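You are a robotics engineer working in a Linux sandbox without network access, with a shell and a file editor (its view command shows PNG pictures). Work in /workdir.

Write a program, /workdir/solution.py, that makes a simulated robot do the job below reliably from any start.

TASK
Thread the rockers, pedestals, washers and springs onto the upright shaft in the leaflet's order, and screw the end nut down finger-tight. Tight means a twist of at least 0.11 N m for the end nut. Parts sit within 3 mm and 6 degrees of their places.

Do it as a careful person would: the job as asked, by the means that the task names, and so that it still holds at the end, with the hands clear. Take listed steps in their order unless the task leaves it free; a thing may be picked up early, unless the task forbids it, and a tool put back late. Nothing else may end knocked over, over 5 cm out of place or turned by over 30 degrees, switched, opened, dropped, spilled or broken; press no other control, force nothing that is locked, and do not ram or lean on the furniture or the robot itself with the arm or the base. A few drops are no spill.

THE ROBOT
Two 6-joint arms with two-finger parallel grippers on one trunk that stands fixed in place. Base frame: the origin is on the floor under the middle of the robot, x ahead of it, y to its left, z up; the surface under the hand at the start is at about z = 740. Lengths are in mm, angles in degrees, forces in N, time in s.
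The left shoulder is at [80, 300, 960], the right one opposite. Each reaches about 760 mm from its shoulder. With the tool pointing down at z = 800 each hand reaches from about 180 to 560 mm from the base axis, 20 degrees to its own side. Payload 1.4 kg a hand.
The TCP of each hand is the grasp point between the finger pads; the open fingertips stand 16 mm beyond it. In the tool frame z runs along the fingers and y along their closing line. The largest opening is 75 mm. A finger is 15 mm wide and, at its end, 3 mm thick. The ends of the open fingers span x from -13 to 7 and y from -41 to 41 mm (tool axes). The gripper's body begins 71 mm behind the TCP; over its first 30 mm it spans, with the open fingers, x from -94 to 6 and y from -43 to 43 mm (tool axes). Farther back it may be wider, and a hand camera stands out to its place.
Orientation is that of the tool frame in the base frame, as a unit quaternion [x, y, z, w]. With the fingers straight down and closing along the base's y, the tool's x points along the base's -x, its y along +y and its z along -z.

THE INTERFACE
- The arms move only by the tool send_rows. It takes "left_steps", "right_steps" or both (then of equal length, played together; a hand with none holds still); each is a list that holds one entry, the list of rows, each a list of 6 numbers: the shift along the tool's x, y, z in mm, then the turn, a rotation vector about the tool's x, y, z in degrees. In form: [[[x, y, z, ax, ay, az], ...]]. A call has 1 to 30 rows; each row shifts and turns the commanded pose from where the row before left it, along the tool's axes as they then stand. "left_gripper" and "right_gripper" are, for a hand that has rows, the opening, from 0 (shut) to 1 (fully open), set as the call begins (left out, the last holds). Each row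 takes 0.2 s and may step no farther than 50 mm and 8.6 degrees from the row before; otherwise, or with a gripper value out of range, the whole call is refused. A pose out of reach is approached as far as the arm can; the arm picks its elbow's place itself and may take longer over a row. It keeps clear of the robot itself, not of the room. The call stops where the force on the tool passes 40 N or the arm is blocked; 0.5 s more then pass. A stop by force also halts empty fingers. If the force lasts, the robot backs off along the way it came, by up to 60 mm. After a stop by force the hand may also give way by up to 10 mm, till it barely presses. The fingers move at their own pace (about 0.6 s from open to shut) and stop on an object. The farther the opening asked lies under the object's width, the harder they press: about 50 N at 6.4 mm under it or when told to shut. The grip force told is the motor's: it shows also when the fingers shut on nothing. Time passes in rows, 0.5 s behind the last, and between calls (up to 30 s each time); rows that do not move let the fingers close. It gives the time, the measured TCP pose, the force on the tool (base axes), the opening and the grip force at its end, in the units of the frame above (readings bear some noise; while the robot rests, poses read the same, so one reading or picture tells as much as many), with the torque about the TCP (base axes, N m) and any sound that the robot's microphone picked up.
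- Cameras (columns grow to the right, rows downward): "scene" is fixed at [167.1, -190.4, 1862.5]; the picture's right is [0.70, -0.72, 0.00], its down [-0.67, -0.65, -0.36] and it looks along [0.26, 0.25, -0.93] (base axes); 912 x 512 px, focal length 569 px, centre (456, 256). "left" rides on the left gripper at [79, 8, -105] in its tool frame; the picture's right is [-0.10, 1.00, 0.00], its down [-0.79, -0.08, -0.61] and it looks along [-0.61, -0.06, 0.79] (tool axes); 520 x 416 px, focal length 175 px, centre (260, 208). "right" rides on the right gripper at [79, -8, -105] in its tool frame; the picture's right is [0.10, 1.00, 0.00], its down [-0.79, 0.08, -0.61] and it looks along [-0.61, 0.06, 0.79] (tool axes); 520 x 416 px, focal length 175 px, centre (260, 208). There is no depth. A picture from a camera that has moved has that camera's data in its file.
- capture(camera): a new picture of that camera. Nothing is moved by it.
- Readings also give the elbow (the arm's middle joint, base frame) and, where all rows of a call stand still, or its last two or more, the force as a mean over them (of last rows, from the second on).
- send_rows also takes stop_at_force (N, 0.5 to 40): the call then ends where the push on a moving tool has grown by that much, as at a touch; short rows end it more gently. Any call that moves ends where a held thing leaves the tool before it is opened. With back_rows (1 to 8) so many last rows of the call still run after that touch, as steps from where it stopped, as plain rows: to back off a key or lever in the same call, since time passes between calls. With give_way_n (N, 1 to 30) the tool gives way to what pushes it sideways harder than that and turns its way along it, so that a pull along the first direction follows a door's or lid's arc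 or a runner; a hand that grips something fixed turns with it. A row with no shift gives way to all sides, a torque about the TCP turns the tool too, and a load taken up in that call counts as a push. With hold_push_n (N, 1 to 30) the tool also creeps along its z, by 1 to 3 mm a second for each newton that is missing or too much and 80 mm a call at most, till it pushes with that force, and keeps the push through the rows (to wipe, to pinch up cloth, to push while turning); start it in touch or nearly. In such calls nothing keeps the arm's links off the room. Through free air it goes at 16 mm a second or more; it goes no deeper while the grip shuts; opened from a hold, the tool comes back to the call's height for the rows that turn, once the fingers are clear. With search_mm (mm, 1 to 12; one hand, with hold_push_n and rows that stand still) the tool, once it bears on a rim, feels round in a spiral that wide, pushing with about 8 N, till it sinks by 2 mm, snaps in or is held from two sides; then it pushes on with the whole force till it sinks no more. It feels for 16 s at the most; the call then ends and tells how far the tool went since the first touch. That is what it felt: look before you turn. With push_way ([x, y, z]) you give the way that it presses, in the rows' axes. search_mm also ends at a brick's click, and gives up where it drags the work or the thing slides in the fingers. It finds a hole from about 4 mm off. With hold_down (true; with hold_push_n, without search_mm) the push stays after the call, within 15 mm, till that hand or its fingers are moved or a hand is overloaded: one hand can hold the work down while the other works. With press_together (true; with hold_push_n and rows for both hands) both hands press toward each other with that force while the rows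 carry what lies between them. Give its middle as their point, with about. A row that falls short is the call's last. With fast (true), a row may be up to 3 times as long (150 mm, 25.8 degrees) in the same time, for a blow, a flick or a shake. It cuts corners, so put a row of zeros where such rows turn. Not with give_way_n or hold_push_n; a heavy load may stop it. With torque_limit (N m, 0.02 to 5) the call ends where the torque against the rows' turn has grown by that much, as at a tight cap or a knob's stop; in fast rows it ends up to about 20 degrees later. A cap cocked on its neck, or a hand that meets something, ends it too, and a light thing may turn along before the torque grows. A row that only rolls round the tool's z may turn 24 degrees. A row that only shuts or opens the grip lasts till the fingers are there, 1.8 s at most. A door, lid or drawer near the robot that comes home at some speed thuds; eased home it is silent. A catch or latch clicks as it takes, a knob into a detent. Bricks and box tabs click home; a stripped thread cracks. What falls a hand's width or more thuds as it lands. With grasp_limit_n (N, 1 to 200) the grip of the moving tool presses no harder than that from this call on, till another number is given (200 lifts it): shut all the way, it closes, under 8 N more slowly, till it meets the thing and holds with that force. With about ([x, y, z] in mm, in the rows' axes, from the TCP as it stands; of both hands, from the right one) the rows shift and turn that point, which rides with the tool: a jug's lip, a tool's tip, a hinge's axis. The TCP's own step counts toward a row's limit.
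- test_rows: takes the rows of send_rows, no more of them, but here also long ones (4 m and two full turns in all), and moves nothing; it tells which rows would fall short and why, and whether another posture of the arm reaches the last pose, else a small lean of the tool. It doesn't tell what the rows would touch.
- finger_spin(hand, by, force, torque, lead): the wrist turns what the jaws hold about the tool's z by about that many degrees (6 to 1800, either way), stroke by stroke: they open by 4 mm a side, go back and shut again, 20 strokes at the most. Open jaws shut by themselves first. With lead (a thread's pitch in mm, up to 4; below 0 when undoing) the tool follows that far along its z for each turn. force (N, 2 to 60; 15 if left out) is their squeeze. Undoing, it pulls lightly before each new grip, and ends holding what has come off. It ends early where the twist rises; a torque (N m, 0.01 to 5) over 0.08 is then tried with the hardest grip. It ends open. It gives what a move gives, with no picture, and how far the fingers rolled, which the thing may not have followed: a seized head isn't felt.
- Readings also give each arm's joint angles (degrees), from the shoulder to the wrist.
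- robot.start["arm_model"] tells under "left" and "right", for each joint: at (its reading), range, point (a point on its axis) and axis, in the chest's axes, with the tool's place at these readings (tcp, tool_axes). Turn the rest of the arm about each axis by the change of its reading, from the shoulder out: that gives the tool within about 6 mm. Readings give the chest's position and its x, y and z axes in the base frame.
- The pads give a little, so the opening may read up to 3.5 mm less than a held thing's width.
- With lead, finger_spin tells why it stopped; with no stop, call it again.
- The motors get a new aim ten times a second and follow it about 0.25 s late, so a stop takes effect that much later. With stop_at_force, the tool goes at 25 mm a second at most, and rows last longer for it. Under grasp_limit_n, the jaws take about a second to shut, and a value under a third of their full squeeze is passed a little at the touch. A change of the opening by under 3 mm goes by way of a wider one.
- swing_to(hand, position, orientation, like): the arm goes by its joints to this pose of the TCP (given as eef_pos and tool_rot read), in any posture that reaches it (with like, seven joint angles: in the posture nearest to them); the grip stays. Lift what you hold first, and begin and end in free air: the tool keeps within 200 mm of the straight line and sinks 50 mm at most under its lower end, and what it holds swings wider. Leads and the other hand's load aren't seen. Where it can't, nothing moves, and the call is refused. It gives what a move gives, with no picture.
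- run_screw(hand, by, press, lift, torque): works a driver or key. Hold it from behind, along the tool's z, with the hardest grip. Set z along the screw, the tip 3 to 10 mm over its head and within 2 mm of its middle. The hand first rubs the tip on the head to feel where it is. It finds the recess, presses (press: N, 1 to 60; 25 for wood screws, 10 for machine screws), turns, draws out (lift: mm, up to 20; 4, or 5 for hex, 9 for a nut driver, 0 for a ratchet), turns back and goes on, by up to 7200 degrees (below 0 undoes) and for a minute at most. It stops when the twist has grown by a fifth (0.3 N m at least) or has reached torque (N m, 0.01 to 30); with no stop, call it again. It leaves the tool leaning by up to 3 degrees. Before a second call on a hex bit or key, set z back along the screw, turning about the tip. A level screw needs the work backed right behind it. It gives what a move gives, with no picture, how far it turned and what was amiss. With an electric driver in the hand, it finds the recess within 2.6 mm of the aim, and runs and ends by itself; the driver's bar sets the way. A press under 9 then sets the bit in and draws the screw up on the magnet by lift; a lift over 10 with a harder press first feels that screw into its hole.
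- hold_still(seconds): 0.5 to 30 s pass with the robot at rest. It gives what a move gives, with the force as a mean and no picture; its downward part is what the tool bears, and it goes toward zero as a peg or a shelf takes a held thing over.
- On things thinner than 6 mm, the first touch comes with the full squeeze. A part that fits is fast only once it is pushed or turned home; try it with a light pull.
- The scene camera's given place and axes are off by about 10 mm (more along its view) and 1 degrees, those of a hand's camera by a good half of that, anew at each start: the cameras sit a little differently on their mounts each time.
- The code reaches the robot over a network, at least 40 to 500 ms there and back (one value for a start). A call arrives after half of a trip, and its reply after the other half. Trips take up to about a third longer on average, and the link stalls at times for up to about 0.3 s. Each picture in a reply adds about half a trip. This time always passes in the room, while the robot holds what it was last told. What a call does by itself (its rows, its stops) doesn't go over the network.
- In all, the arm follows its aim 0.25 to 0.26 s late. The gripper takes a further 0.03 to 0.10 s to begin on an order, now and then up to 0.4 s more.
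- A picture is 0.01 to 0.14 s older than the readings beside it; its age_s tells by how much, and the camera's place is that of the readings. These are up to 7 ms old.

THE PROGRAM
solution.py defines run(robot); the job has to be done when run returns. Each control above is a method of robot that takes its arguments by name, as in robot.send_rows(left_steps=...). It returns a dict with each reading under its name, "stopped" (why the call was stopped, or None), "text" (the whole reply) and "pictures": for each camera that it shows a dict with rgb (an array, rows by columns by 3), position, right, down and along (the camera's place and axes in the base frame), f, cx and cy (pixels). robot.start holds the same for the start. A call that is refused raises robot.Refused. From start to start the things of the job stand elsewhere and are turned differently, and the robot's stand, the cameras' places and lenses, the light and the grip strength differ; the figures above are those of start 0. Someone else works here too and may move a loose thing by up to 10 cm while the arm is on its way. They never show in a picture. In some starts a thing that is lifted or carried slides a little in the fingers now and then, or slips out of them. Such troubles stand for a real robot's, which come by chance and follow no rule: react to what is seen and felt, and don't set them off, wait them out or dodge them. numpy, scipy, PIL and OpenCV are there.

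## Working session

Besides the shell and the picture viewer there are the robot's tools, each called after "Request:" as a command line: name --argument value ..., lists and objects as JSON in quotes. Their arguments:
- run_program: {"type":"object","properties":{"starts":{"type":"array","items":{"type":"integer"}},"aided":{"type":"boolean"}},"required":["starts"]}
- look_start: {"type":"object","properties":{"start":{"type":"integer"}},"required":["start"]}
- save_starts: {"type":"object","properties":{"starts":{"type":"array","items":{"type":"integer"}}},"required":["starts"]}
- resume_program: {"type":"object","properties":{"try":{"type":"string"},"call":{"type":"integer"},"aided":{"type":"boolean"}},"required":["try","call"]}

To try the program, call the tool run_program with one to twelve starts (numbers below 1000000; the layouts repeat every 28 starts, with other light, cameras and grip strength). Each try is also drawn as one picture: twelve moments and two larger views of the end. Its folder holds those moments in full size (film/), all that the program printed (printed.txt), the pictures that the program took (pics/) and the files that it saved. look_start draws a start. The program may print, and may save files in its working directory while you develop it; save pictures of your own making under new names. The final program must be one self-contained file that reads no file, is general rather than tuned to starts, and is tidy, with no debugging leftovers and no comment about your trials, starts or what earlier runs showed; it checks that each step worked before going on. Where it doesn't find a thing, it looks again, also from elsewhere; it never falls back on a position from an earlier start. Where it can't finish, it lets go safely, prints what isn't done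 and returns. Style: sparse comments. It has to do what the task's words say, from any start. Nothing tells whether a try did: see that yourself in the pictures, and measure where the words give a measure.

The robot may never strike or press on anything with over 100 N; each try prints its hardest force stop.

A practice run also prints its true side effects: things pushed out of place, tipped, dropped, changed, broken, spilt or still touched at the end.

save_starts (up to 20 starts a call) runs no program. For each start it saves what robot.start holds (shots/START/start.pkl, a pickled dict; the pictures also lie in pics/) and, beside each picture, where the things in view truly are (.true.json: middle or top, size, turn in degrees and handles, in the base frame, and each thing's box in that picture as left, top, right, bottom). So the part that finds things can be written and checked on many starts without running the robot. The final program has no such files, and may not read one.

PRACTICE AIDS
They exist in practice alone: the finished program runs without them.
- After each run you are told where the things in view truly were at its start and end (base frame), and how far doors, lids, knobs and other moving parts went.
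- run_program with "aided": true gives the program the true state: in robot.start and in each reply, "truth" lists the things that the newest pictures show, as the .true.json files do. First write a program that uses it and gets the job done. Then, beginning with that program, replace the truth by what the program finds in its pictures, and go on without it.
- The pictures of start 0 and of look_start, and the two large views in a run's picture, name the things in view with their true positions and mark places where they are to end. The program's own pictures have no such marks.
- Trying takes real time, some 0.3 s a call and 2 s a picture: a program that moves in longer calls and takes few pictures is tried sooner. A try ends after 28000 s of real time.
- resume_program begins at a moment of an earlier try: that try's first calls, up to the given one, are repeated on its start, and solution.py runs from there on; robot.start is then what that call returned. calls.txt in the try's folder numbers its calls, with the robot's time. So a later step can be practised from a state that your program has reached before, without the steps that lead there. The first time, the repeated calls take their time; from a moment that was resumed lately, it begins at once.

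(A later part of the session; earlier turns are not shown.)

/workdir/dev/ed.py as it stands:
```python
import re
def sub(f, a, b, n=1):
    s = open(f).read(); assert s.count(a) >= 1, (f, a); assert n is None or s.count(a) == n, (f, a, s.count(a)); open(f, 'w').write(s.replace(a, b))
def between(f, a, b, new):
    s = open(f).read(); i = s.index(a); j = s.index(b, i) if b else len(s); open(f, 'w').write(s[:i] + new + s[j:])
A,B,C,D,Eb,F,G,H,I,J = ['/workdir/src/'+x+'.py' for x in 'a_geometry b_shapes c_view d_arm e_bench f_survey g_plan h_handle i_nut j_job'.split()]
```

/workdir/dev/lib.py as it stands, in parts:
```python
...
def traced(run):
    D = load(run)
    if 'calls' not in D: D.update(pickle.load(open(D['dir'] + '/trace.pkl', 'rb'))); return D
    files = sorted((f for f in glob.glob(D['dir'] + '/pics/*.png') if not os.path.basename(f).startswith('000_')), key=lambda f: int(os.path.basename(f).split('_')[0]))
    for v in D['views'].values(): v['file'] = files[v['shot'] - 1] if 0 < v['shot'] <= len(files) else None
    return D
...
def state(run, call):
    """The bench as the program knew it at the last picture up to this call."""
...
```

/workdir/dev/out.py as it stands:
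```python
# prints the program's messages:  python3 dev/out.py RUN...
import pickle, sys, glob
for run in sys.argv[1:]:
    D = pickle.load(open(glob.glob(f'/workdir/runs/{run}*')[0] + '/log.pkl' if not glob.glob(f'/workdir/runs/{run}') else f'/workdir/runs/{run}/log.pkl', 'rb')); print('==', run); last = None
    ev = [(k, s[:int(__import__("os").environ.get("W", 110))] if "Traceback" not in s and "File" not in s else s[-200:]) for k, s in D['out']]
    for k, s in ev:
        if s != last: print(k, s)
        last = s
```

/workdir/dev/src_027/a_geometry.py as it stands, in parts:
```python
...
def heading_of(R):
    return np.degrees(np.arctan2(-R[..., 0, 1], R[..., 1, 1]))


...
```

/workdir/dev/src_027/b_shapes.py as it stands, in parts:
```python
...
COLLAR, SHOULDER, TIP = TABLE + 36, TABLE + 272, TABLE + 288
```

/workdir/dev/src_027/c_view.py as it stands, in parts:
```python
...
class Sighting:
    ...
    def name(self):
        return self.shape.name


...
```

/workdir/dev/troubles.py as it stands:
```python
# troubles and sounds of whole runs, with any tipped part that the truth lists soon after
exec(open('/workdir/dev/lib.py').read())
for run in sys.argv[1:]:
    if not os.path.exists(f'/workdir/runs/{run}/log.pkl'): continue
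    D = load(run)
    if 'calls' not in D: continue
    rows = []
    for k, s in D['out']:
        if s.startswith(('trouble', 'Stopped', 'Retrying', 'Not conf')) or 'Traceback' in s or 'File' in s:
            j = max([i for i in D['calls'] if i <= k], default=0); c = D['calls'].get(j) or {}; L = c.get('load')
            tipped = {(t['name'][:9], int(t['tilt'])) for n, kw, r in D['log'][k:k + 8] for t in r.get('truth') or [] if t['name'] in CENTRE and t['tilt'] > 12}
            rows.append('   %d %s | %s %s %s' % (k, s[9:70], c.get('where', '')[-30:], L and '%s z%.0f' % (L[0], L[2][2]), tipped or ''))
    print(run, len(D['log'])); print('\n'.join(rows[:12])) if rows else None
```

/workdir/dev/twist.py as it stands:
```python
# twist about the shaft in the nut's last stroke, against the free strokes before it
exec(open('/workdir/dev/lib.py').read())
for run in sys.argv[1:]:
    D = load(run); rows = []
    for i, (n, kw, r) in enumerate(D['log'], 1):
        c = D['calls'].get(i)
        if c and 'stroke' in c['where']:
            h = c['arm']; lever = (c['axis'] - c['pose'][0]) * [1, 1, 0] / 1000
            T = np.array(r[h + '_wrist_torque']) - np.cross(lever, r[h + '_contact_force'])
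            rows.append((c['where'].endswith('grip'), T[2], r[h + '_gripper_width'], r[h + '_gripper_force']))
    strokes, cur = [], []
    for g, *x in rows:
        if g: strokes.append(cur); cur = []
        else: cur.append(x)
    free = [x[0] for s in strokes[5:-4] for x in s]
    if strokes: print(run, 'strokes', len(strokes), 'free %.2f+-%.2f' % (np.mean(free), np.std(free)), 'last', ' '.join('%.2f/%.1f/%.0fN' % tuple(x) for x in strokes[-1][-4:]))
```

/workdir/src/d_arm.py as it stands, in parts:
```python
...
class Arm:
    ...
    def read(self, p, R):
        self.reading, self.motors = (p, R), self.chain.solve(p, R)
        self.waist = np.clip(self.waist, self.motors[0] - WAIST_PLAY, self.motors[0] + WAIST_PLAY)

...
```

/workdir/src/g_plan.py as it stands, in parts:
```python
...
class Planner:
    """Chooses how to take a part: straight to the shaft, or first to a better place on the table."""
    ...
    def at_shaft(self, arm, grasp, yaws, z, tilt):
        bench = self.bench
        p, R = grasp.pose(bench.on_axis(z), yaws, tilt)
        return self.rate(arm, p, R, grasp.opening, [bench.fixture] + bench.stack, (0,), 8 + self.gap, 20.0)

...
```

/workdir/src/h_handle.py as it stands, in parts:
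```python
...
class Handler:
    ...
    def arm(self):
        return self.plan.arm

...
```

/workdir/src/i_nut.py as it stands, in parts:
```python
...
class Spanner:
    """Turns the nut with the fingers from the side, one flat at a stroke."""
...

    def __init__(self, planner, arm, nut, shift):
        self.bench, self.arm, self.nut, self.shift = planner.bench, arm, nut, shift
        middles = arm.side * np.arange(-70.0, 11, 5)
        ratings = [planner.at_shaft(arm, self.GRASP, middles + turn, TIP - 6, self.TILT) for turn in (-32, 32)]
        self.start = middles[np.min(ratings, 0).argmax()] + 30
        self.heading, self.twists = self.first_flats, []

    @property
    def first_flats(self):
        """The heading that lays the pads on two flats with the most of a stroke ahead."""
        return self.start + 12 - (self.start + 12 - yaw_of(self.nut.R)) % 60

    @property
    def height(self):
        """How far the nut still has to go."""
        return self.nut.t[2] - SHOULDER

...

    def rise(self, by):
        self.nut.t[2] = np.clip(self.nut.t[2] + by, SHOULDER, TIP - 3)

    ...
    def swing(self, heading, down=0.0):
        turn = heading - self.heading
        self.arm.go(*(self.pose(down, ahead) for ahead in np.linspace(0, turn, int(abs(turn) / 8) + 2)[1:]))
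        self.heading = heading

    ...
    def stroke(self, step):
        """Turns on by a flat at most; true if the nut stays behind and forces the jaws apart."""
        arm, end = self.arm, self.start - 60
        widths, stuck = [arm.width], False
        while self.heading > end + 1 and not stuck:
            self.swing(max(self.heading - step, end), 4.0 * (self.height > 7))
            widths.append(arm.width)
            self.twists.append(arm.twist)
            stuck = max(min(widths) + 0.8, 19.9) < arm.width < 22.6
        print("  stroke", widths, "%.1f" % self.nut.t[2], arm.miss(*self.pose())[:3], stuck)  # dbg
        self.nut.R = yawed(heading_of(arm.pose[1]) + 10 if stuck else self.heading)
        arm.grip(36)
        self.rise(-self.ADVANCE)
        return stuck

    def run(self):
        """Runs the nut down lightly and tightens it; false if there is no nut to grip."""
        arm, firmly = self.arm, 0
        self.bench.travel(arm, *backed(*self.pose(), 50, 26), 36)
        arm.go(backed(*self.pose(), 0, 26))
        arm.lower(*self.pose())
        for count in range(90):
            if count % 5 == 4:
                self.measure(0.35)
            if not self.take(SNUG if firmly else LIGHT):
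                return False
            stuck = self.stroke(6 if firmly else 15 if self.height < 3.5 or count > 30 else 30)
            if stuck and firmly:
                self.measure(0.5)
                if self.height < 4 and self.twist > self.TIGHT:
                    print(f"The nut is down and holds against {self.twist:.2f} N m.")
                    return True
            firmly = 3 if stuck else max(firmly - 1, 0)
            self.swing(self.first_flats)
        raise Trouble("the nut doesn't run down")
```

Request:
run_program --starts '[56,57,63,65,67,71]' --aided true

```text
start 56: the program ran to its end; ended at 1434 s after 922 calls; force stops 0; side effects: none; picture: runs/029_start56/film.png
truly, at the start (base frame, mm): inlet rocker middle [414.0, 194.0, 749.0], turned 107.0 degrees; plain pedestal middle [641.0, -80.0, 751.0], turned 3.0 degrees; exhaust rocker middle [326.0, 259.0, 749.0], turned 82.0 degrees; thrust washer middle [445.0, -304.0, 757.0], turned -90.0 degrees; spacer spring middle [525.0, -310.0, 752.0], turned 104.0 degrees; thrust washer middle [445.0, -252.0, 757.0], turned -90.0 degrees; inlet rocker middle [551.0, 191.0, 749.0], turned -138.0 degrees; oil-feed pedestal middle [742.0, -176.0, 751.0], turned -156.0 degrees; exhaust rocker middle [339.0, -117.0, 749.0], turned -76.0 degrees; thrust washer middle [445.0, -200.0, 757.0], turned -90.0 degrees; spacer spring middle [477.0, -404.0, 752.0], turned 177.0 degrees; thrust washer middle [445.0, -148.0, 757.0], turned -90.0 degrees; inlet rocker middle [454.0, 347.0, 749.0], turned 124.0 degrees; plain pedestal middle [602.0, 56.0, 751.0], turned 128.0 degrees; exhaust rocker middle [306.0, 105.0, 749.0], turned -39.0 degrees; thrust washer middle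 [445.0, -96.0, 757.0], turned -90.0 degrees
truly, at the end (base frame, mm): inlet rocker middle [472.0, 50.0, 785.0], turned -88.0 degrees; plain pedestal middle [462.0, 55.0, 805.0], turned -90.0 degrees; exhaust rocker middle [472.0, 50.0, 998.0], turned -90.0 degrees; thrust washer middle [470.0, 55.0, 922.0], turned -85.0 degrees; spacer spring middle [470.0, 56.0, 935.0], turned -175.0 degrees; inlet rocker middle [472.0, 51.0, 958.0], turned -89.0 degrees; oil-feed pedestal middle [473.0, 55.0, 892.0], turned -91.0 degrees; exhaust rocker middle [472.0, 51.0, 825.0], turned -90.0 degrees; inlet rocker middle [472.0, 50.0, 872.0], turned -91.0 degrees; plain pedestal middle [462.0, 55.0, 978.0], turned -90.0 degrees; exhaust rocker middle [472.0, 51.0, 912.0], turned -90.0 degrees; thrust washer middle [470.0, 55.0, 1009.0], turned -65.0 degrees; end nut middle [470.0, 55.0, 1019.0], turned -101.0 degrees; bronze bush middle [163.0, -710.0, 848.0], slid to 0.0 (shut 0.0, open 24.0); idler pulley middle [163.0, -710.0, 820.0], turned -90.0 degrees; press bed pin middle [277.0, -710.0, 689.0], turned -90.0 degrees
truly, parts that move: bronze bush slides from 0 (shut) to 24 (open) mm: 0 at the start, 0 to 0 on the way, 0 at the end
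calls 922 cpu 95 stack 17 troubles 0 ['The nut is down and holds against 0.52 N m.']

start 57: the program ran to its end; ended at 1603 s after 910 calls; force stops 0; side effects: none; picture: runs/029_start57/film.png
truly, at the start (base frame, mm): inlet rocker middle [313.0, 38.0, 749.0], turned -106.0 degrees; plain pedestal middle [625.0, -300.0, 751.0], turned 93.0 degrees; exhaust rocker middle [545.0, 50.0, 749.0], turned 92.0 degrees; thrust washer middle [445.0, -354.0, 757.0], turned -90.0 degrees; spacer spring middle [590.0, -156.0, 752.0], turned -126.0 degrees; thrust washer middle [445.0, -302.0, 757.0], turned -90.0 degrees; inlet rocker middle [357.0, 357.0, 749.0], turned -77.0 degrees; oil-feed pedestal middle [309.0, -309.0, 751.0], turned 119.0 degrees; exhaust rocker middle [425.0, 147.0, 749.0], turned 155.0 degrees; thrust washer middle [445.0, -250.0, 757.0], turned -90.0 degrees; spacer spring middle [296.0, -186.0, 752.0], turned -39.0 degrees; thrust washer middle [445.0, -198.0, 757.0], turned -90.0 degrees; inlet rocker middle [575.0, 173.0, 749.0], turned 75.0 degrees; plain pedestal middle [565.0, -80.0, 751.0], turned 18.0 degrees; exhaust rocker middle [443.0, 243.0, 749.0], turned -63.0 degrees; thrust washer middle [445.0, -146.0, 757.0], turned -90.0 degrees
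truly, at the end (base frame, mm): inlet rocker middle [472.0, 0.0, 872.0], turned -91.0 degrees; plain pedestal middle [462.0, 5.0, 978.0], turned -91.0 degrees; exhaust rocker middle [472.0, 1.0, 912.0], turned -89.0 degrees; thrust washer middle [470.0, 5.0, 948.0], turned -65.0 degrees; inlet rocker middle [472.0, 0.0, 785.0], turned -90.0 degrees; oil-feed pedestal middle [472.0, 5.0, 892.0], turned -90.0 degrees; exhaust rocker middle [472.0, 1.0, 998.0], turned -90.0 degrees; spacer spring middle [471.0, 5.0, 935.0], turned -7.0 degrees; thrust washer middle [470.0, 5.0, 922.0], turned -100.0 degrees; inlet rocker middle [472.0, 1.0, 958.0], turned -89.0 degrees; plain pedestal middle [462.0, 5.0, 805.0], turned -90.0 degrees; exhaust rocker middle [472.0, 0.0, 825.0], turned -90.0 degrees; thrust washer middle [470.0, 5.0, 1009.0], turned -69.0 degrees; end nut middle [470.0, 5.0, 1019.0], turned 20.0 degrees; bronze bush middle [163.0, -760.0, 848.0], slid to 0.0 (shut 0.0, open 24.0); idler pulley middle [163.0, -760.0, 820.0], turned -90.0 degrees
truly, parts that move: bronze bush slides from 0 (shut) to 24 (open) mm: 0 at the start, 0 to 0 on the way, 0 at the end
calls 910 cpu 86 stack 17 troubles 0 ['The nut is down and holds against 0.40 N m.']

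start 63: the program ran to its end; ended at 1389 s after 939 calls; force stops 0; side effects: none; picture: runs/029_start63/film.png
truly, at the start (base frame, mm): inlet rocker middle [346.0, -64.0, 749.0], turned 131.0 degrees; plain pedestal middle [773.0, -188.0, 751.0], turned -35.0 degrees; exhaust rocker middle [352.0, 322.0, 749.0], turned 36.0 degrees; thrust washer middle [445.0, -304.0, 757.0], turned -90.0 degrees; spacer spring middle [382.0, 145.0, 752.0], turned 140.0 degrees; thrust washer middle [445.0, -252.0, 757.0], turned -90.0 degrees; inlet rocker middle [320.0, 224.0, 749.0], turned -118.0 degrees; oil-feed pedestal middle [500.0, -393.0, 751.0], turned -167.0 degrees; exhaust rocker middle [340.0, 454.0, 749.0], turned 42.0 degrees; thrust washer middle [445.0, -200.0, 757.0], turned -90.0 degrees; spacer spring middle [602.0, 109.0, 752.0], turned 106.0 degrees; thrust washer middle [445.0, -148.0, 757.0], turned -90.0 degrees; inlet rocker middle [296.0, 137.0, 749.0], turned 164.0 degrees; plain pedestal middle [567.0, -78.0, 751.0], turned -34.0 degrees; exhaust rocker middle [480.0, 199.0, 749.0], turned 25.0 degrees; thrust washer middle [445.0, -96.0, 757.0], turned -90.0 degrees
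truly, at the end (base frame, mm): inlet rocker middle [472.0, 51.0, 872.0], turned -91.0 degrees; plain pedestal middle [463.0, 55.0, 978.0], turned -90.0 degrees; exhaust rocker middle [472.0, 50.0, 912.0], turned -90.0 degrees; inlet rocker middle [472.0, 50.0, 785.0], turned -91.0 degrees; oil-feed pedestal middle [473.0, 55.0, 892.0], turned -91.0 degrees; exhaust rocker middle [472.0, 50.0, 998.0], turned -90.0 degrees; thrust washer middle [470.0, 55.0, 922.0], turned -91.0 degrees; spacer spring middle [471.0, 55.0, 935.0], turned 98.0 degrees; thrust washer middle [470.0, 55.0, 948.0], turned -175.0 degrees; inlet rocker middle [472.0, 50.0, 958.0], turned -89.0 degrees; plain pedestal middle [463.0, 55.0, 805.0], turned -92.0 degrees; exhaust rocker middle [472.0, 50.0, 825.0], turned -92.0 degrees; thrust washer middle [470.0, 55.0, 1009.0], turned 170.0 degrees; end nut middle [470.0, 55.0, 1019.0], turned -100.0 degrees; bronze bush middle [163.0, -710.0, 848.0], slid to 0.0 (shut 0.0, open 24.0); idler pulley middle [163.0, -710.0, 820.0], turned -90.0 degrees
truly, parts that move: bronze bush slides from 0 (shut) to 24 (open) mm: 0 at the start, 0 to 0 on the way, 0 at the end
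calls 939 cpu 105 stack 17 troubles 3 ['The nut is down and holds against 0.40 N m.']

start 65: the program ran to its end; ended at 1597 s after 943 calls; force stops 0; side effects: none; picture: runs/029_start65/film.png
truly, at the start (base frame, mm): inlet rocker middle [520.0, 217.0, 749.0], turned 92.0 degrees; plain pedestal middle [650.0, -213.0, 751.0], turned 17.0 degrees; exhaust rocker middle [514.0, 330.0, 749.0], turned 13.0 degrees; thrust washer middle [495.0, -354.0, 757.0], turned -90.0 degrees; spacer spring middle [409.0, 54.0, 752.0], turned 179.0 degrees; thrust washer middle [495.0, -302.0, 757.0], turned -90.0 degrees; inlet rocker middle [631.0, 180.0, 749.0], turned -151.0 degrees; oil-feed pedestal middle [395.0, -146.0, 751.0], turned 27.0 degrees; exhaust rocker middle [417.0, -26.0, 749.0], turned -140.0 degrees; thrust washer middle [495.0, -250.0, 757.0], turned -90.0 degrees; spacer spring middle [554.0, -145.0, 752.0], turned -167.0 degrees; thrust washer middle [495.0, -198.0, 757.0], turned -90.0 degrees; inlet rocker middle [323.0, 71.0, 749.0], turned -82.0 degrees; plain pedestal middle [635.0, -334.0, 751.0], turned -93.0 degrees; exhaust rocker middle [404.0, 139.0, 749.0], turned 60.0 degrees; thrust washer middle [495.0, -146.0, 757.0], turned -90.0 degrees
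truly, at the end (base frame, mm): inlet rocker middle [522.0, 0.0, 872.0], turned -93.0 degrees; plain pedestal middle [513.0, 5.0, 978.0], turned -90.0 degrees; exhaust rocker middle [522.0, 0.0, 825.0], turned -91.0 degrees; thrust washer middle [520.0, 5.0, 922.0], turned -75.0 degrees; thrust washer middle [520.0, 5.0, 835.0], turned -95.0 degrees; inlet rocker middle [522.0, 0.0, 958.0], turned -91.0 degrees; oil-feed pedestal middle [523.0, 5.0, 892.0], turned -90.0 degrees; exhaust rocker middle [522.0, 1.0, 912.0], turned -91.0 degrees; spacer spring middle [520.0, 5.0, 935.0], turned -97.0 degrees; thrust washer middle [520.0, 5.0, 948.0], turned -80.0 degrees; inlet rocker middle [522.0, 1.0, 785.0], turned -90.0 degrees; plain pedestal middle [512.0, 5.0, 805.0], turned -89.0 degrees; exhaust rocker middle [522.0, 0.0, 998.0], turned -90.0 degrees; thrust washer middle [520.0, 5.0, 1009.0], turned -166.0 degrees; end nut middle [520.0, 5.0, 1019.0], turned -50.0 degrees; bronze bush middle [213.0, -760.0, 848.0], slid to 0.0 (shut 0.0, open 24.0)
truly, parts that move: bronze bush slides from 0 (shut) to 24 (open) mm: 0 at the start, 0 to 0 on the way, 0 at the end
calls 943 cpu 85 stack 17 troubles 2 ['The nut is down and holds against 0.43 N m.']

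start 67: the program ran to its end; ended at 1370 s after 883 calls; force stops 0; side effects: none; picture: runs/029_start67/film.png
truly, at the start (base frame, mm): inlet rocker middle [529.0, 287.0, 749.0], turned 44.0 degrees; plain pedestal middle [552.0, -96.0, 751.0], turned 6.0 degrees; exhaust rocker middle [319.0, 202.0, 749.0], turned -118.0 degrees; thrust washer middle [445.0, -354.0, 757.0], turned -90.0 degrees; spacer spring middle [533.0, -215.0, 752.0], turned -105.0 degrees; thrust washer middle [445.0, -302.0, 757.0], turned -90.0 degrees; inlet rocker middle [351.0, 87.0, 749.0], turned 171.0 degrees; oil-feed pedestal middle [332.0, -175.0, 751.0], turned 152.0 degrees; exhaust rocker middle [444.0, 144.0, 749.0], turned -66.0 degrees; thrust washer middle [445.0, -250.0, 757.0], turned -90.0 degrees; spacer spring middle [275.0, -42.0, 752.0], turned 124.0 degrees; thrust washer middle [445.0, -198.0, 757.0], turned -90.0 degrees; inlet rocker middle [345.0, -8.0, 749.0], turned 117.0 degrees; plain pedestal middle [359.0, -307.0, 751.0], turned -172.0 degrees; exhaust rocker middle [339.0, 319.0, 749.0], turned 113.0 degrees; thrust washer middle [445.0, -146.0, 757.0], turned -90.0 degrees
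truly, at the end (base frame, mm): inlet rocker middle [472.0, 0.0, 872.0], turned -90.0 degrees; plain pedestal middle [463.0, 5.0, 805.0], turned -89.0 degrees; exhaust rocker middle [472.0, 0.0, 825.0], turned -89.0 degrees; spacer spring middle [471.0, 6.0, 848.0], turned -111.0 degrees; thrust washer middle [470.0, 5.0, 835.0], turned -80.0 degrees; inlet rocker middle [472.0, 1.0, 785.0], turned -90.0 degrees; oil-feed pedestal middle [473.0, 5.0, 892.0], turned -92.0 degrees; exhaust rocker middle [472.0, 0.0, 912.0], turned -91.0 degrees; thrust washer middle [470.0, 5.0, 922.0], turned -80.0 degrees; spacer spring middle [470.0, 5.0, 935.0], turned 152.0 degrees; thrust washer middle [470.0, 5.0, 1009.0], turned -64.0 degrees; inlet rocker middle [472.0, 0.0, 958.0], turned -89.0 degrees; plain pedestal middle [463.0, 5.0, 978.0], turned -91.0 degrees; exhaust rocker middle [471.0, 0.0, 998.0], turned -91.0 degrees; thrust washer middle [470.0, 5.0, 948.0], turned -176.0 degrees; end nut middle [470.0, 5.0, 1019.0], turned 16.0 degrees
calls 883 cpu 79 stack 17 troubles 1 ['The nut is down and holds against 0.43 N m.']

start 71: the program ran to its end; ended at 1603 s after 958 calls; force stops 0; side effects: none; picture: runs/029_start71/film.png
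truly, at the start (base frame, mm): inlet rocker middle [497.0, 450.0, 749.0], turned 107.0 degrees; plain pedestal middle [600.0, -253.0, 751.0], turned -14.0 degrees; exhaust rocker middle [536.0, 238.0, 749.0], turned -164.0 degrees; thrust washer middle [445.0, -304.0, 757.0], turned -90.0 degrees; spacer spring middle [583.0, 80.0, 752.0], turned 177.0 degrees; thrust washer middle [445.0, -252.0, 757.0], turned -90.0 degrees; inlet rocker middle [524.0, 334.0, 749.0], turned 9.0 degrees; oil-feed pedestal middle [346.0, -27.0, 751.0], turned -56.0 degrees; exhaust rocker middle [580.0, -127.0, 749.0], turned 99.0 degrees; thrust washer middle [445.0, -200.0, 757.0], turned -90.0 degrees; spacer spring middle [503.0, -222.0, 752.0], turned 166.0 degrees; thrust washer middle [445.0, -148.0, 757.0], turned -90.0 degrees; inlet rocker middle [375.0, 228.0, 749.0], turned -88.0 degrees; plain pedestal middle [348.0, 70.0, 751.0], turned 31.0 degrees; exhaust rocker middle [406.0, 359.0, 749.0], turned 164.0 degrees; thrust washer middle [445.0, -96.0, 757.0], turned -90.0 degrees
truly, at the end (base frame, mm): inlet rocker middle [472.0, 50.0, 872.0], turned -91.0 degrees; plain pedestal middle [463.0, 55.0, 805.0], turned -89.0 degrees; exhaust rocker middle [472.0, 50.0, 825.0], turned -91.0 degrees; inlet rocker middle [472.0, 50.0, 785.0], turned -92.0 degrees; oil-feed pedestal middle [473.0, 55.0, 892.0], turned -91.0 degrees; exhaust rocker middle [472.0, 50.0, 998.0], turned -89.0 degrees; thrust washer middle [470.0, 55.0, 922.0], turned 55.0 degrees; spacer spring middle [470.0, 56.0, 935.0], turned -120.0 degrees; thrust washer middle [470.0, 55.0, 1009.0], turned 40.0 degrees; inlet rocker middle [472.0, 51.0, 958.0], turned -90.0 degrees; plain pedestal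 middle [463.0, 55.0, 978.0], turned -89.0 degrees; exhaust rocker middle [472.0, 50.0, 912.0], turned -92.0 degrees; thrust washer middle [470.0, 55.0, 948.0], turned 15.0 degrees; end nut middle [470.0, 55.0, 1019.0], turned -20.0 degrees; bronze bush middle [163.0, -710.0, 848.0], slid to 0.0 (shut 0.0, open 24.0); idler pulley middle [163.0, -710.0, 820.0], turned -90.0 degrees
truly, parts that move: bronze bush slides from 0 (shut) to 24 (open) mm: 0 at the start, 0 to 0 on the way, 0 at the end
calls 958 cpu 87 stack 17 troubles 2 ['The nut is down and holds against 0.12 N m.']
```

```bash
cd /workdir && export OMP_NUM_THREADS=1; R=$(ls runs | grep -E '^029_'); python3 dev/twist.py $R; python3 dev/troubles.py $R | cut -c1-170; python3 dev/out.py 029_start71 | tail -14; cat > /tmp/t.py <<'E'
exec(open('/workdir/dev/lib.py').read())
D = traced(sys.argv[1])
for i in range(len(D['log']) - int(sys.argv[2]), len(D['log']) - 2):
    n, kw, r = D['log'][i - 1]; c = D['calls'].get(i)
    if c:
        h = c['arm']; T = [t for t in r.get('truth') or [] if t['name'] == 'end nut']
        print(i, c['where'][-22:], 'h%.1f' % heading_of(c['pose'][1]), 'z%.1f' % c['pose'][0][2], 'lagR', c['lagR'], 'w', r[h + '_gripper_width'], 'F', r[h + '_gripper_force'], 'T', r[h + '_wrist_torque'], r[h + '_contact_force'], T and (T[0]['yaw'], T[0]['centre'][2]))
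E
python3 /tmp/t.py 029_start71 36
```

```text
029_start56 strokes 38 free 0.10+-0.04 last 0.27/18.5/26N 0.62/18.5/29N 0.59/19.2/32N 0.47/20.0/30N
029_start57 strokes 38 free 0.11+-0.04 last 0.44/19.7/28N 0.52/20.5/31N
029_start63 strokes 38 free 0.12+-0.05 last 0.53/20.0/33N 0.38/20.4/33N
029_start65 strokes 38 free 0.13+-0.05 last 0.38/18.7/26N 0.56/18.7/26N 0.56/19.3/31N 0.38/20.2/30N
029_start67 strokes 38 free 0.13+-0.05 last 0.55/19.5/30N 0.56/19.7/33N 0.43/20.4/34N
029_start71 strokes 39 free 0.09+-0.04 last 0.63/20.0/30N 0.64/20.5/33N
029_start56 922
029_start57 910
029_start63 939
   499  as the inlet rocker is not where it was | k>confirm>look_at>travel>sweep None 
   506  as the inlet rocker has left the fingers | fit>fetch>handle>pick>go inlet rocker z813 
   522  as the inlet rocker is not where it was | k>confirm>look_at>travel>sweep None 
029_start65 943
   482  as the fingers didn't close on the inlet rocker | k>confirm>look_at>travel>sweep None 
   558  as the right arm stopped: stopped in row 4 (right hand): the | fit>fetch>handle>pick>go plain pedestal z810 
029_start67 883
   491  as the fingers didn't close on the plain pedestal | k>confirm>look_at>travel>sweep None 
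029_start71 958
   307  as the left arm stopped: stopped in row 4 (left hand): the h | fit>fetch>handle>pick>go oil pedestal z811 
   931  as the right arm stopped: stopped in row 1 (right hand): the | stroke>swing>go None 
881   stroke [18.6, 18.6, 18.6, 18.6, 18.6] 1013.5 [-1.8  2.5  0.8] False
889   stroke [18.7, 18.7, 18.7, 18.7, 18.8] 1013.3 [0.2 1.8 1.5] False
896   stroke [18.6, 18.6, 18.6, 18.6, 18.6] 1013.1 [-0.8  1.4  0.8] False
899   nut s0.68 1012.8 1012.1
904   stroke [18.6, 18.6, 18.6, 18.6, 18.6] 1012.6 [-1.4  1.2  1.2] False
911   stroke [18.5, 18.5, 18.5, 18.5, 18.5] 1012.3 [-1.   1.4 -0.2] False
920   stroke [18.6, 18.6, 18.6, 18.4, 20.1] 1012.1 [0.2 2.5 1.6] True
931   t=1560.7 [] stopped in row 1 (right hand): the held thing left the tool; the commanded pose is now the measu
931 Retrying, as the right arm stopped: stopped in row 1 (right hand): the held thing left the tool; the commanded
945   stroke [18.8, 20.9] 1012.0 [ 0.4  0.1 -1.7] True
953   stroke [19.5, 20.0, 20.5] 1012.0 [-1.   2.  -0.6] True
955   nut s0.64 1012.0 1011.4
955 The nut is down and holds against 0.12 N m.
957 All parts are on the shaft.
922 swing>go h96.1 z1026.4 lagR [ 0.3 -0.8 -0.2] w 36.3 F 0.1 T [-0.01, 0.07, -0.03] [10.2, 4.8, 4.4] (-20.0, 1019.0)
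923 take>settle>go h96.2 z1033.7 lagR [-0.1 -0.2 -0.3] w 36.3 F 0.1 T [-0.06, 0.05, 0.0] [9.0, 3.8, 3.3] (-20.0, 1019.0)
924 take>settle>go h96.1 z1028.7 lagR [ 0.1 -0.3 -0.3] w 36.3 F 0.1 T [0.01, 0.04, 0.0] [1.3, 0.7, 0.1] (-20.0, 1019.0)
925 take>settle>go h96.0 z1035.0 lagR [-0.1 -0.  -0.4] w 36.3 F 0.1 T [0.02, -0.03, -0.03] [-7.6, -3.2, -2.9] (-20.0, 1019.0)
926 take>grip h96.3 z1036.9 lagR [-0.4  0.  -0.6] w 18.3 F 26.8 T [-0.05, 0.07, 0.14] [-1.1, -0.9, 0.2] (-20.0, 1019.0)
927 stroke>swing>go h91.3 z1042.0 lagR [-1.7  1.1 -1.8] w 19.1 F 29.9 T [-0.02, 0.04, 0.47] [9.3, 2.1, 5.0] (-20.0, 1019.0)
928 stroke>swing>go h85.6 z1036.6 lagR [-1.2  0.2 -2.1] w 19.5 F 32.4 T [-0.05, 0.12, 0.47] [8.8, 2.9, 3.9] (-20.0, 1019.0)
929 stroke>swing>go h79.9 z1036.7 lagR [-0.9  0.5 -2.4] w 19.8 F 33.3 T [-0.06, 0.01, 0.5] [6.2, 2.1, 3.5] (-20.0, 1019.0)
930 stroke>swing>go h73.8 z1036.9 lagR [-0.9  0.9 -2.3] w 19.8 F 29.0 T [-0.06, -0.08, 0.31] [3.0, 0.7, 2.0] (-20.0, 1019.0)
931 stroke>swing>go h67.3 z1042.7 lagR [-1.4  1.2 -1.8] w 0.6 F 0.0 T [0.05, -0.05, -0.04] [-3.6, -0.4, -1.7] (-20.0, 1019.0)
932 _>guard>recover>let_go h67.5 z1042.8 lagR [ 0.1 -0.  -0.2] w 0.6 F 0.2 T [0.02, -0.04, -0.02] [0.1, -0.9, -0.9] (-20.0, 1019.0)
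933 rd>recover>let_go>grip h67.3 z1042.9 lagR [ 0.3  0.1 -0. ] w 33.5 F 0.1 T [0.02, 0.01, 0.01] [-2.1, -1.3, -1.3] (-20.0, 1019.0)
934 rd>recover>withdraw>go h67.5 z1107.4 lagR [ 0.9 -0.6 -0.1] w 33.5 F 0.0 T [0.03, -0.09, -0.09] [-7.4, -2.2, -6.6] (-20.0, 1019.0)
935 avel>sweep>anchor>rest h67.3 z1108.0 lagR [ 0.8 -0.5  0.1] w 33.5 F 0.0 T [0.0, 0.0, -0.03] [-0.7, 0.3, -0.6] (-20.0, 1019.0)
936 travel>sweep>anchor h67.2 z1107.9 lagR [0. 0. 0.] w 33.5 F 0.0 T [-0.02, 0.06, -0.02] [0.7, 0.4, 0.7] (-20.0, 1019.0)
937 travel>sweep h95.8 z1057.1 lagR [0.2 0.2 0.4] w 36.5 F 0.2 T [-0.03, -0.02, -0.04] [-1.0, 0.5, 0.0] (-20.0, 1019.0)
938 go h96.0 z1052.1 lagR [ 0.1 -0.2 -0.1] w 36.5 F 0.0 T [0.06, -0.09, 0.06] [-4.4, -2.3, -1.9] (-20.0, 1019.0)
939 lower>go h96.0 z1045.3 lagR [-0.   0.1 -0.1] w 36.5 F 0.1 T [0.05, -0.07, 0.06] [-2.3, -1.0, -1.9] (-20.0, 1019.0)
940 lower>go h96.1 z1028.5 lagR [ 0.1 -0.4 -0.2] w 36.5 F 0.0 T [0.04, 0.04, 0.03] [-2.1, -1.1, -0.7] (-20.0, 1019.0)
941 take>settle>go h96.2 z1035.2 lagR [-0.2 -0.  -0.3] w 36.5 F 0.0 T [0.05, -0.02, 0.04] [-1.4, -1.5, -0.3] (-20.0, 1019.0)
942 take>settle>go h96.1 z1028.8 lagR [-0.  -0.5 -0.4] w 36.5 F 0.1 T [0.04, 0.01, 0.02] [-1.6, -0.3, -0.3] (-20.0, 1019.0)
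943 take>settle>go h95.8 z1029.3 lagR [ 0.1 -0.7 -0.1] w 36.5 F 0.0 T [0.06, 0.0, 0.04] [-1.6, -0.6, -1.0] (-20.0, 1019.0)
944 take>grip h95.6 z1034.4 lagR [-0.1  0.2  0.3] w 18.8 F 13.0 T [-0.11, 0.16, 0.1] [12.3, 4.0, 6.2] (-20.0, 1019.0)
945 stroke>swing>go h81.6 z1033.5 lagR [-0.8  0.1 -0.9] w 20.9 F 11.2 T [0.08, -0.11, 0.16] [-5.4, -3.9, -0.5] (-20.0, 1019.0)
946 stroke>grip h81.7 z1033.4 lagR [-0.9  0.2 -0.8] w 35.6 F 0.1 T [0.02, -0.02, 0.0] [-0.5, 0.1, 0.0] (-20.0, 1019.0)
947 swing>go h91.6 z1035.8 lagR [ 0.2 -0.2 -0.1] w 35.6 F 0.0 T [-0.03, -0.08, -0.09] [-12.3, -5.0, -5.2] (-20.0, 1019.0)
948 take>settle>go h91.5 z1029.1 lagR [ 0.2 -0.1 -0.1] w 35.6 F 0.0 T [-0.11, 0.04, 0.03] [12.7, 4.7, 3.8] (-20.0, 1019.0)
949 take>settle>go h91.5 z1028.3 lagR [ 0.5 -0.3  0. ] w 35.6 F 0.2 T [-0.03, 0.0, -0.02] [2.1, 1.2, -0.5] (-20.0, 1019.0)
950 take>settle>go h91.5 z1032.2 lagR [ 0.6 -0.2  0. ] w 35.6 F 0.1 T [-0.02, -0.03, -0.05] [-1.6, -0.7, -2.2] (-20.0, 1019.0)
951 take>grip h91.4 z1031.9 lagR [ 0.3 -0.4  0.1] w 19.5 F 27.6 T [-0.05, 0.08, 0.18] [-0.3, 0.2, -0.5] (-20.0, 1019.0)
952 stroke>swing>go h86.5 z1032.3 lagR [-0.2 -0.3 -1.1] w 20.0 F 30.3 T [-0.03, 0.15, 0.53] [12.1, 3.8, 4.3] (-20.0, 1019.0)
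953 stroke>swing>go h80.4 z1032.4 lagR [-0.3  0.1 -1.1] w 20.5 F 33.4 T [-0.13, 0.21, 0.52] [13.4, 4.7, 3.7] (-20.0, 1019.0)
954 stroke>grip h80.8 z1031.4 lagR [-0.4  0.2 -1.5] w 36.6 F 0.0 T [-0.05, 0.03, -0.01] [0.1, 0.8, -0.8] (-20.0, 1019.0)
```

```bash
cd /workdir && export OMP_NUM_THREADS=1; cat > /tmp/t.py <<'E'
exec(open('/workdir/dev/lib.py').read())
for run in sys.argv[1:]:
    D = traced(run); C = [(i, c) for i, c in D['calls'].items() if 'take' in c['where'].split('>') or 'stroke' in c['where'] or c['where'] == 'swing>go']
    if not C: continue
    D2, b = state(run, C[0][0]); arm = b.arms[C[0][1]['arm'] == 'right']
    mids = arm.side * np.arange(-70.0, 11, 10); P = Planner(b)
    rt = np.min([P.at_shaft(arm, Spanner.GRASP, mids + t, TIP - 6, 56) for t in (-32, 32)], 0)
    hs = [heading_of(c['pose'][1]) for i, c in C]; z = np.array([c['pose'][0][2] for i, c in C if c['where'].endswith('take>grip')]); res = z - np.polyval(np.polyfit(np.arange(len(z)), z, 1), np.arange(len(z)))
    back = [D['log'][i - 1][2][c['arm'] + '_wrist_torque'][2] for i, c in C if c['where'] == 'swing>go']
    print(run, arm.name[0], D['fixture'][1][:2].round(), 'h %.0f..%.0f' % (min(hs), max(hs)), 'settles', sum('settle' in c['where'] for i, c in C), 'z sd %.1f' % res.std(), 'elbow %.0f' % min(c['q'][2] for i, c in C), 'back %.2f+-%.2f' % (np.mean(back), np.std(back)), rt.round())
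E
python3 /tmp/t.py $(ls runs | grep -E '^02[5-9]_')
```

```text
025_start25 l [519. 105.] h -75..-9 settles 47 z sd 0.7 elbow 60 back -0.08+-0.03 [-inf -inf  -3.   0.   0.   0.   0.   0. -inf]
025_start26 l [470.  56.] h -90..-24 settles 32 z sd 2.2 elbow 67 back -0.06+-0.03 [-inf   0.   0.   0.   0.   0.   0.  -4. -inf]
025_start3 l [570.   5.] h -65..7 settles 28 z sd 1.6 elbow 51 back -0.09+-0.04 [-inf -inf -inf  -8.   0. -inf -inf -inf -inf]
026_start30 r [470. 107.] h 20..81 settles 19 z sd 1.2 elbow 55 back -0.07+-0.04 [-inf -inf   0.   0. -inf -inf -inf -inf -inf]
026_start32 l [520.   5.] h -80..-10 settles 22 z sd 0.8 elbow 55 back -0.10+-0.03 [-inf -inf   0.   0.   0.   0.  -7. -inf -inf]
026_start36 r [470. -45.] h 30..90 settles 9 z sd 0.9 elbow 66 back -0.08+-0.03 [-inf   0.   0.   0.   0.   0.   0. -inf -inf]
027_start34 l [519. 106.] h -80..-14 settles 39 z sd 1.0 elbow 60 back -0.07+-0.02 [-inf -inf   0.   0.   0.   0.   0.   0. -inf]
027_start38 r [470.   5.] h 30..91 settles 18 z sd 1.2 elbow 52 back -0.07+-0.03 [-inf   0.   0.   0.   0.   0.  -0. -inf -inf]
027_start40 r [470. -45.] h 30..90 settles 14 z sd 1.0 elbow 62 back -0.06+-0.03 [-inf   0.   0.   0.   0.   0.   0.  -7. -inf]
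027_start41 l [520. 106.] h -80..-14 settles 22 z sd 1.0 elbow 59 back -0.08+-0.03 [-inf -inf   0.   0.   0.   0.   0.   0. -inf]
027_start42 r [470.  55.] h 25..86 settles 9 z sd 0.9 elbow 58 back -0.09+-0.02 [-inf  -0.   0.   0.   0.  -5. -inf -inf -inf]
027_start44 l [520.  56.] h -85..-14 settles 18 z sd 0.6 elbow 51 back -0.08+-0.03 [-inf -inf   0.   0.   0.   0.   0.  -5. -inf]
028_start46 l [470. 156.] h -80..-8 settles 7 z sd 0.7 elbow 80 back -0.08+-0.03 [-inf -inf   0.   0.   0.   0.   0.   0.   0.]
028_start51 r [470.   5.] h 30..91 settles 9 z sd 1.4 elbow 60 back -0.08+-0.04 [-inf   0.   0.   0.   0.   0.  -1. -inf -inf]
028_start55 r [569.   6.] h 0..61 settles 44 z sd 2.2 elbow 46 back -0.08+-0.04 [-inf -inf -inf -inf  -4. -inf -inf -inf -inf]
029_start56 r [470.  55.] h 30..91 settles 23 z sd 1.3 elbow 54 back -0.08+-0.04 [-inf   0.   0.   0.   0.  -4. -inf -inf -inf]
029_start57 r [469.   5.] h 30..90 settles 13 z sd 0.9 elbow 51 back -0.08+-0.03 [-inf   0.   0.   0.   0.   0.  -3. -inf -inf]
029_start63 r [470.  55.] h 30..90 settles 13 z sd 1.1 elbow 53 back -0.09+-0.03 [-inf   0.   0.   0.   0.  -7. -inf -inf -inf]
029_start65 r [520.   4.] h 20..81 settles 21 z sd 1.3 elbow 51 back -0.09+-0.03 [-inf -inf   0.   0.   0.   0. -inf -inf -inf]
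029_start67 r [470.   6.] h 30..90 settles 19 z sd 1.7 elbow 63 back -0.08+-0.05 [-inf   0.   0.   0.   0.   0.  -0. -inf -inf]
029_start71 r [469.  56.] h 25..96 settles 16 z sd 1.3 elbow 28 back -0.06+-0.04 [-inf  -7.   0.   0.   0. -inf -inf -inf -inf]
```

```bash
cd /workdir && cat > /tmp/e.py <<'E'
exec(open('/workdir/dev/ed.py').read())
between(I, '''    @property
    def twist(self):''', '    def rise(self', '')
sub(I, 'self.heading, self.twists = self.first_flats, []', 'self.heading, self.twist = self.first_flats, 0.0')
sub(I, '''            self.twists.append(arm.twist)
''', '''            self.twist = max(self.twist, arm.twist)
''')
sub(I, '''            self.swing(self.first_flats)
''', '''            self.swing(self.first_flats)
            # With open jaws the twist that is read is the joints' own friction.
            self.twist, friction = 0.0, abs(arm.twist)
''')
sub(I, 'arm, firmly = self.arm, 0\n', 'arm, firmly, friction = self.arm, 0, 0.0\n')
sub(I, '''                if self.height < 4 and self.twist > self.TIGHT:
                    print(f"The nut is down and holds against {self.twist:.2f} N m.")''', '''                if self.height < 4 and self.twist - friction > 1.5 * self.TIGHT:
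                    print(f"The nut is down and holds against {self.twist - friction:.2f} N m.")''')
E
python3 /tmp/e.py; cat src/i_nut.py | sed -n 1,105p; python3 dev/hl.py 029_start63 494 524 | cut -c1-150
```

```text
# ---------------------------------------------------------------- screwing

class Spanner:
    """Turns the nut with the fingers from the side, one flat at a stroke."""
    GRASP, TILT, ADVANCE, TIGHT = Grasp((0, 0), 0, 19, 7.0), 56, 0.22, 0.11

    def __init__(self, planner, arm, nut, shift):
        self.bench, self.arm, self.nut, self.shift = planner.bench, arm, nut, shift
        middles = arm.side * np.arange(-70.0, 11, 5)
        ratings = [planner.at_shaft(arm, self.GRASP, middles + turn, TIP - 6, self.TILT) for turn in (-32, 32)]
        self.start = middles[np.min(ratings, 0).argmax()] + 30
        self.heading, self.twist = self.first_flats, 0.0

    @property
    def first_flats(self):
        """The heading that lays the pads on two flats with the most of a stroke ahead."""
        return self.start + 12 - (self.start + 12 - yaw_of(self.nut.R)) % 60

    @property
    def height(self):
        """How far the nut still has to go."""
        return self.nut.t[2] - SHOULDER

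    def rise(self, by):
        self.nut.t[2] = np.clip(self.nut.t[2] + by, SHOULDER, TIP - 3)

    def pose(self, down=0.0, ahead=0.0):
        return self.GRASP.pose(self.nut.t + self.shift - down * UP, self.heading + ahead, self.TILT)

    def swing(self, heading, down=0.0):
        turn = heading - self.heading
        self.arm.go(*(self.pose(down, ahead) for ahead in np.linspace(0, turn, int(abs(turn) / 8) + 2)[1:]))
        self.heading = heading

    def measure(self, gain):
        view, R, t = self.arm.look(), yawed(self.heading), self.nut.t + self.shift
        tries = [view.track(self.nut.shape, R, t + up * UP, [0.7, 0.7, 0.6, 0.5, 0.5, 3]) for up in (-2.7, 0, 2.7)]
        seen = max(tries, key=lambda seen: seen.support)
        print("  nut s%.2f %.1f %.1f" % (seen.support, self.nut.t[2], seen.t[2]))  # dbg
        if seen.support > 0.4:
            self.rise(gain * (seen.t[2] - self.nut.t[2]))

    def take(self, force):
        """Shuts the fingers on two flats: neither on the flange below them nor on the bare tip."""
        for _ in range(5):
            self.arm.settle(*self.pose(), (2, 2, 1.2))
            width = self.arm.grip(0, force)
            if 16.5 < width < 22.3:
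                return True
            print("  take", width, self.arm.miss(*self.pose())[:3])  # dbg
            self.arm.grip(36)
            self.rise(2.0 if width > 19 else -2.5)
            self.arm.go(self.pose())
        return False

    def stroke(self, step):
        """Turns on by a flat at most; true if the nut stays behind and forces the jaws apart."""
        arm, end = self.arm, self.start - 60
        widths, stuck = [arm.width], False
        while self.heading > end + 1 and not stuck:
            self.swing(max(self.heading - step, end), 4.0 * (self.height > 7))
            widths.append(arm.width)
            self.twist = max(self.twist, arm.twist)
            stuck = max(min(widths) + 0.8, 19.9) < arm.width < 22.6
        print("  stroke", widths, "%.1f" % self.nut.t[2], arm.miss(*self.pose())[:3], stuck)  # dbg
        self.nut.R = yawed(heading_of(arm.pose[1]) + 10 if stuck else self.heading)
        arm.grip(36)
        self.rise(-self.ADVANCE)
        return stuck

    def run(self):
        """Runs the nut down lightly and tightens it; false if there is no nut to grip."""
        arm, firmly, friction = self.arm, 0, 0.0
        self.bench.travel(arm, *backed(*self.pose(), 50, 26), 36)
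        arm.go(backed(*self.pose(), 0, 26))
        arm.lower(*self.pose())
        for count in range(90):
            if count % 5 == 4:
                self.measure(0.35)
            if not self.take(SNUG if firmly else LIGHT):
                return False
            stuck = self.stroke(6 if firmly else 15 if self.height < 3.5 or count > 30 else 30)
            if stuck and firmly:
                self.measure(0.5)
                if self.height < 4 and self.twist - friction > 1.5 * self.TIGHT:
                    print(f"The nut is down and holds against {self.twist - friction:.2f} N m.")
                    return True
            firmly = 3 if stuck else max(firmly - 1, 0)
            self.swing(self.first_flats)
            # With open jaws the twist that is read is the joints' own friction.
            self.twist, friction = 0.0, abs(arm.twist)
        raise Trouble("the nut doesn't run down")
494 capture | rocker s0.42 d[-3.7  6.3  2.4] r[-0.2  0.1 -0.8] | rocker s0.36 d[-4.   3.6  5.1] r[ 0.2 -0.2  1.9]
495 r travel>park>sweep h-19 t10 lag [-2. -0.  3.] w 75.1 
496 l ok_at>travel>sweep h60 t-0 lag [ 0. -1. -5.] w 74.6 
497 capture | rocker s0.85 d[ 0.2  0.8 -0.2] r[ 0.3 -0.2 -0.6]
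498 l ok_at>travel>sweep h45 t-0 lag [ 3. -1. -4.] w 74.6 
499 capture | rocker s0.82 d[ 0.  -0.2 -0.3] r[ 0.1 -0.2  0.6] | rocker s0.54 d[2.1 0.4 0. ] r[-0.  -0.1 -4.6] | rocker s0.53 d[3.9 2.2 0. ] r[-0.  -0
   >>   confirm rocker s0.82 [314.5 163.7 739.7]
   >> Retrying, as the inlet rocker is not where it was
   >> direct inlet rocker [314.5 163.7 740. ] left 10 52.0 -2 2.5
500 l hover>travel>sweep h-95 t52 lag [ 1. -2. -1.] w 43.5 
501 capture | rocker s0.79 d[ 0.1 -0.4  1.1] r[-0.2 -0.1 -0.1] | rocker s0.77 d[ 0.1 -0.5  1.1] r[-0.2 -0.1 -0.1]
   >>   hover s0.79 [ 0.1 -0.7  1. ]
502 l pick>lower>go h-96 t52 lag [ 1. -1. -3.] w 43.5 
503 l pick>lower>go h-96 t52 lag [ 3. -2. -2.] w 43.5 
504 l pick>settle>go h-95 t52 lag [ 2. -2. -2.] w 43.5 
505 l pick>close_on>grip h-95 t52 lag [ 2. -2. -2.] w 28.5 
506 l handle>pick>go h-95 t52 lag [ 3. -3.  1.] w 0.2 est [-155.6  109.8  812.7] true [-165.3  105.5  740. ] t0 y-119
   >> Retrying, as the inlet rocker has left the fingers
507 l guard>recover>grip h-95 t52 lag [ 3. -2.  0.] w 44.5  true [-165.3  105.5  740. ] t0 y-119
508 l guard>recover>go h-95 t52 lag [ 1. -2. -2.] w 44.5  true [-165.3  105.5  740. ] t0 y-119
509 l ok_at>travel>sweep h0 t-0 lag [ 1. -1. -3.] w 75.2  true [-165.3  105.5  740. ] t0 y-119
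510 capture | oil pedestal s0.07 d[-2.6  0.7  0. ] r[-0.1  0.2 -3.8] | rack s0.78 d[-0.2  3.5 -0. ] r[-0.2 -0.4  0.5] | rocker s0.75 d[ 0.6  0.2 -0.2]
511 l ok_at>travel>sweep h29 t-0 lag [ 1.  0. -3.] w 75.2  true [-165.3  105.5  740. ] t0 y-119
512 capture | rocker s0.82 d[-0.8  0.8 -0.3] r[ 0.1 -0.3  0. ] | rocker s0.56 d[1.3 0.8 0.1] r[ -0.   -0.1 -10.6] | rocker s0.50 d[3.4 2.1 0.1] r[-0. 
   >>   confirm rocker s0.82 [304.2 158.1 739.7]
   >> direct inlet rocker [304.2 158.1 740. ] right 180 48.0 -3 2.5
513 l travel>park>sweep h20 t10 lag [ 2. -2.  1.] w 75.2  true [-165.3  105.5  740. ] t0 y-119
514 r hover>travel>sweep h61 t48 lag [-0.  2. -0.] w 44.0  true [-165.3  105.5  740. ] t0 y-119
515 capture | rocker s0.41 d[-3.4  4.3  1. ] r[ 0.1 -0.1 -0.8] | rocker s0.53 d[-4.5  1.9  6.4] r[ 0.2 -0.  -0.7]
516 r pick>hover>rest h62 t48 lag [-0.  2. -0.] w 44.0  true [-165.3  105.5  740. ] t0 y-119
517 capture | rocker s0.37 d[-1.   3.3  0.9] r[0.  0.  2.2] | rocker s0.51 d[-4.6  1.8  5.9] r[ 0.1 -0.  -0.5]
518 r ok_at>travel>sweep h-44 t-0 lag [ 2. -1. -2.] w 75.0  true [-165.3  105.5  740. ] t0 y-119
519 capture | fixture s0.62 d[-3.6  0.1  0.1] r[-0.1  0.6  0.4] | rocker s0.57 d[-0.5  0.2  0.4] r[ 0.  -0.4  2.6]
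520 r travel>park>sweep h-20 t10 lag [-3. -1.  3.] w 75.0  true [-165.3  105.5  740. ] t0 y-119
521 l ok_at>travel>sweep h75 t-0 lag [-0. -2. -3.] w 75.2  true [-165.3  105.5  740. ] t0 y-119
522 capture | rocker s0.79 d[ 1.3  0.3 -0.4] r[ 0.2 -0.1 -1.7] | rocker s0.58 d[ 3.7  0.4 -0.1] r[  0.    0.  -10.4] | rocker s0.53 d[5.7 1.7 0.1] r[ 
   >>   confirm rocker s0.79 [303.7 158.4 739.6]
   >> Retrying, as the inlet rocker is not where it was
   >> direct inlet rocker [303.7 158.4 740. ] left 20 48.0 -4 2.5
523 l hover>travel>sweep h-99 t48 lag [ 2. -3. -1.] w 44.0  true [-165.3  105.5  740. ] t0 y-119
524 capture | rocker s0.78 d[ 0.  -1.2  1.2] r[-0.2  0.1 -0.1] | rocker s0.78 d[ 0.  -1.2  1.2] r[-0.2  0.1 -0.1]
   >>   hover s0.78 [ 0.1 -1.1  1.2]
```

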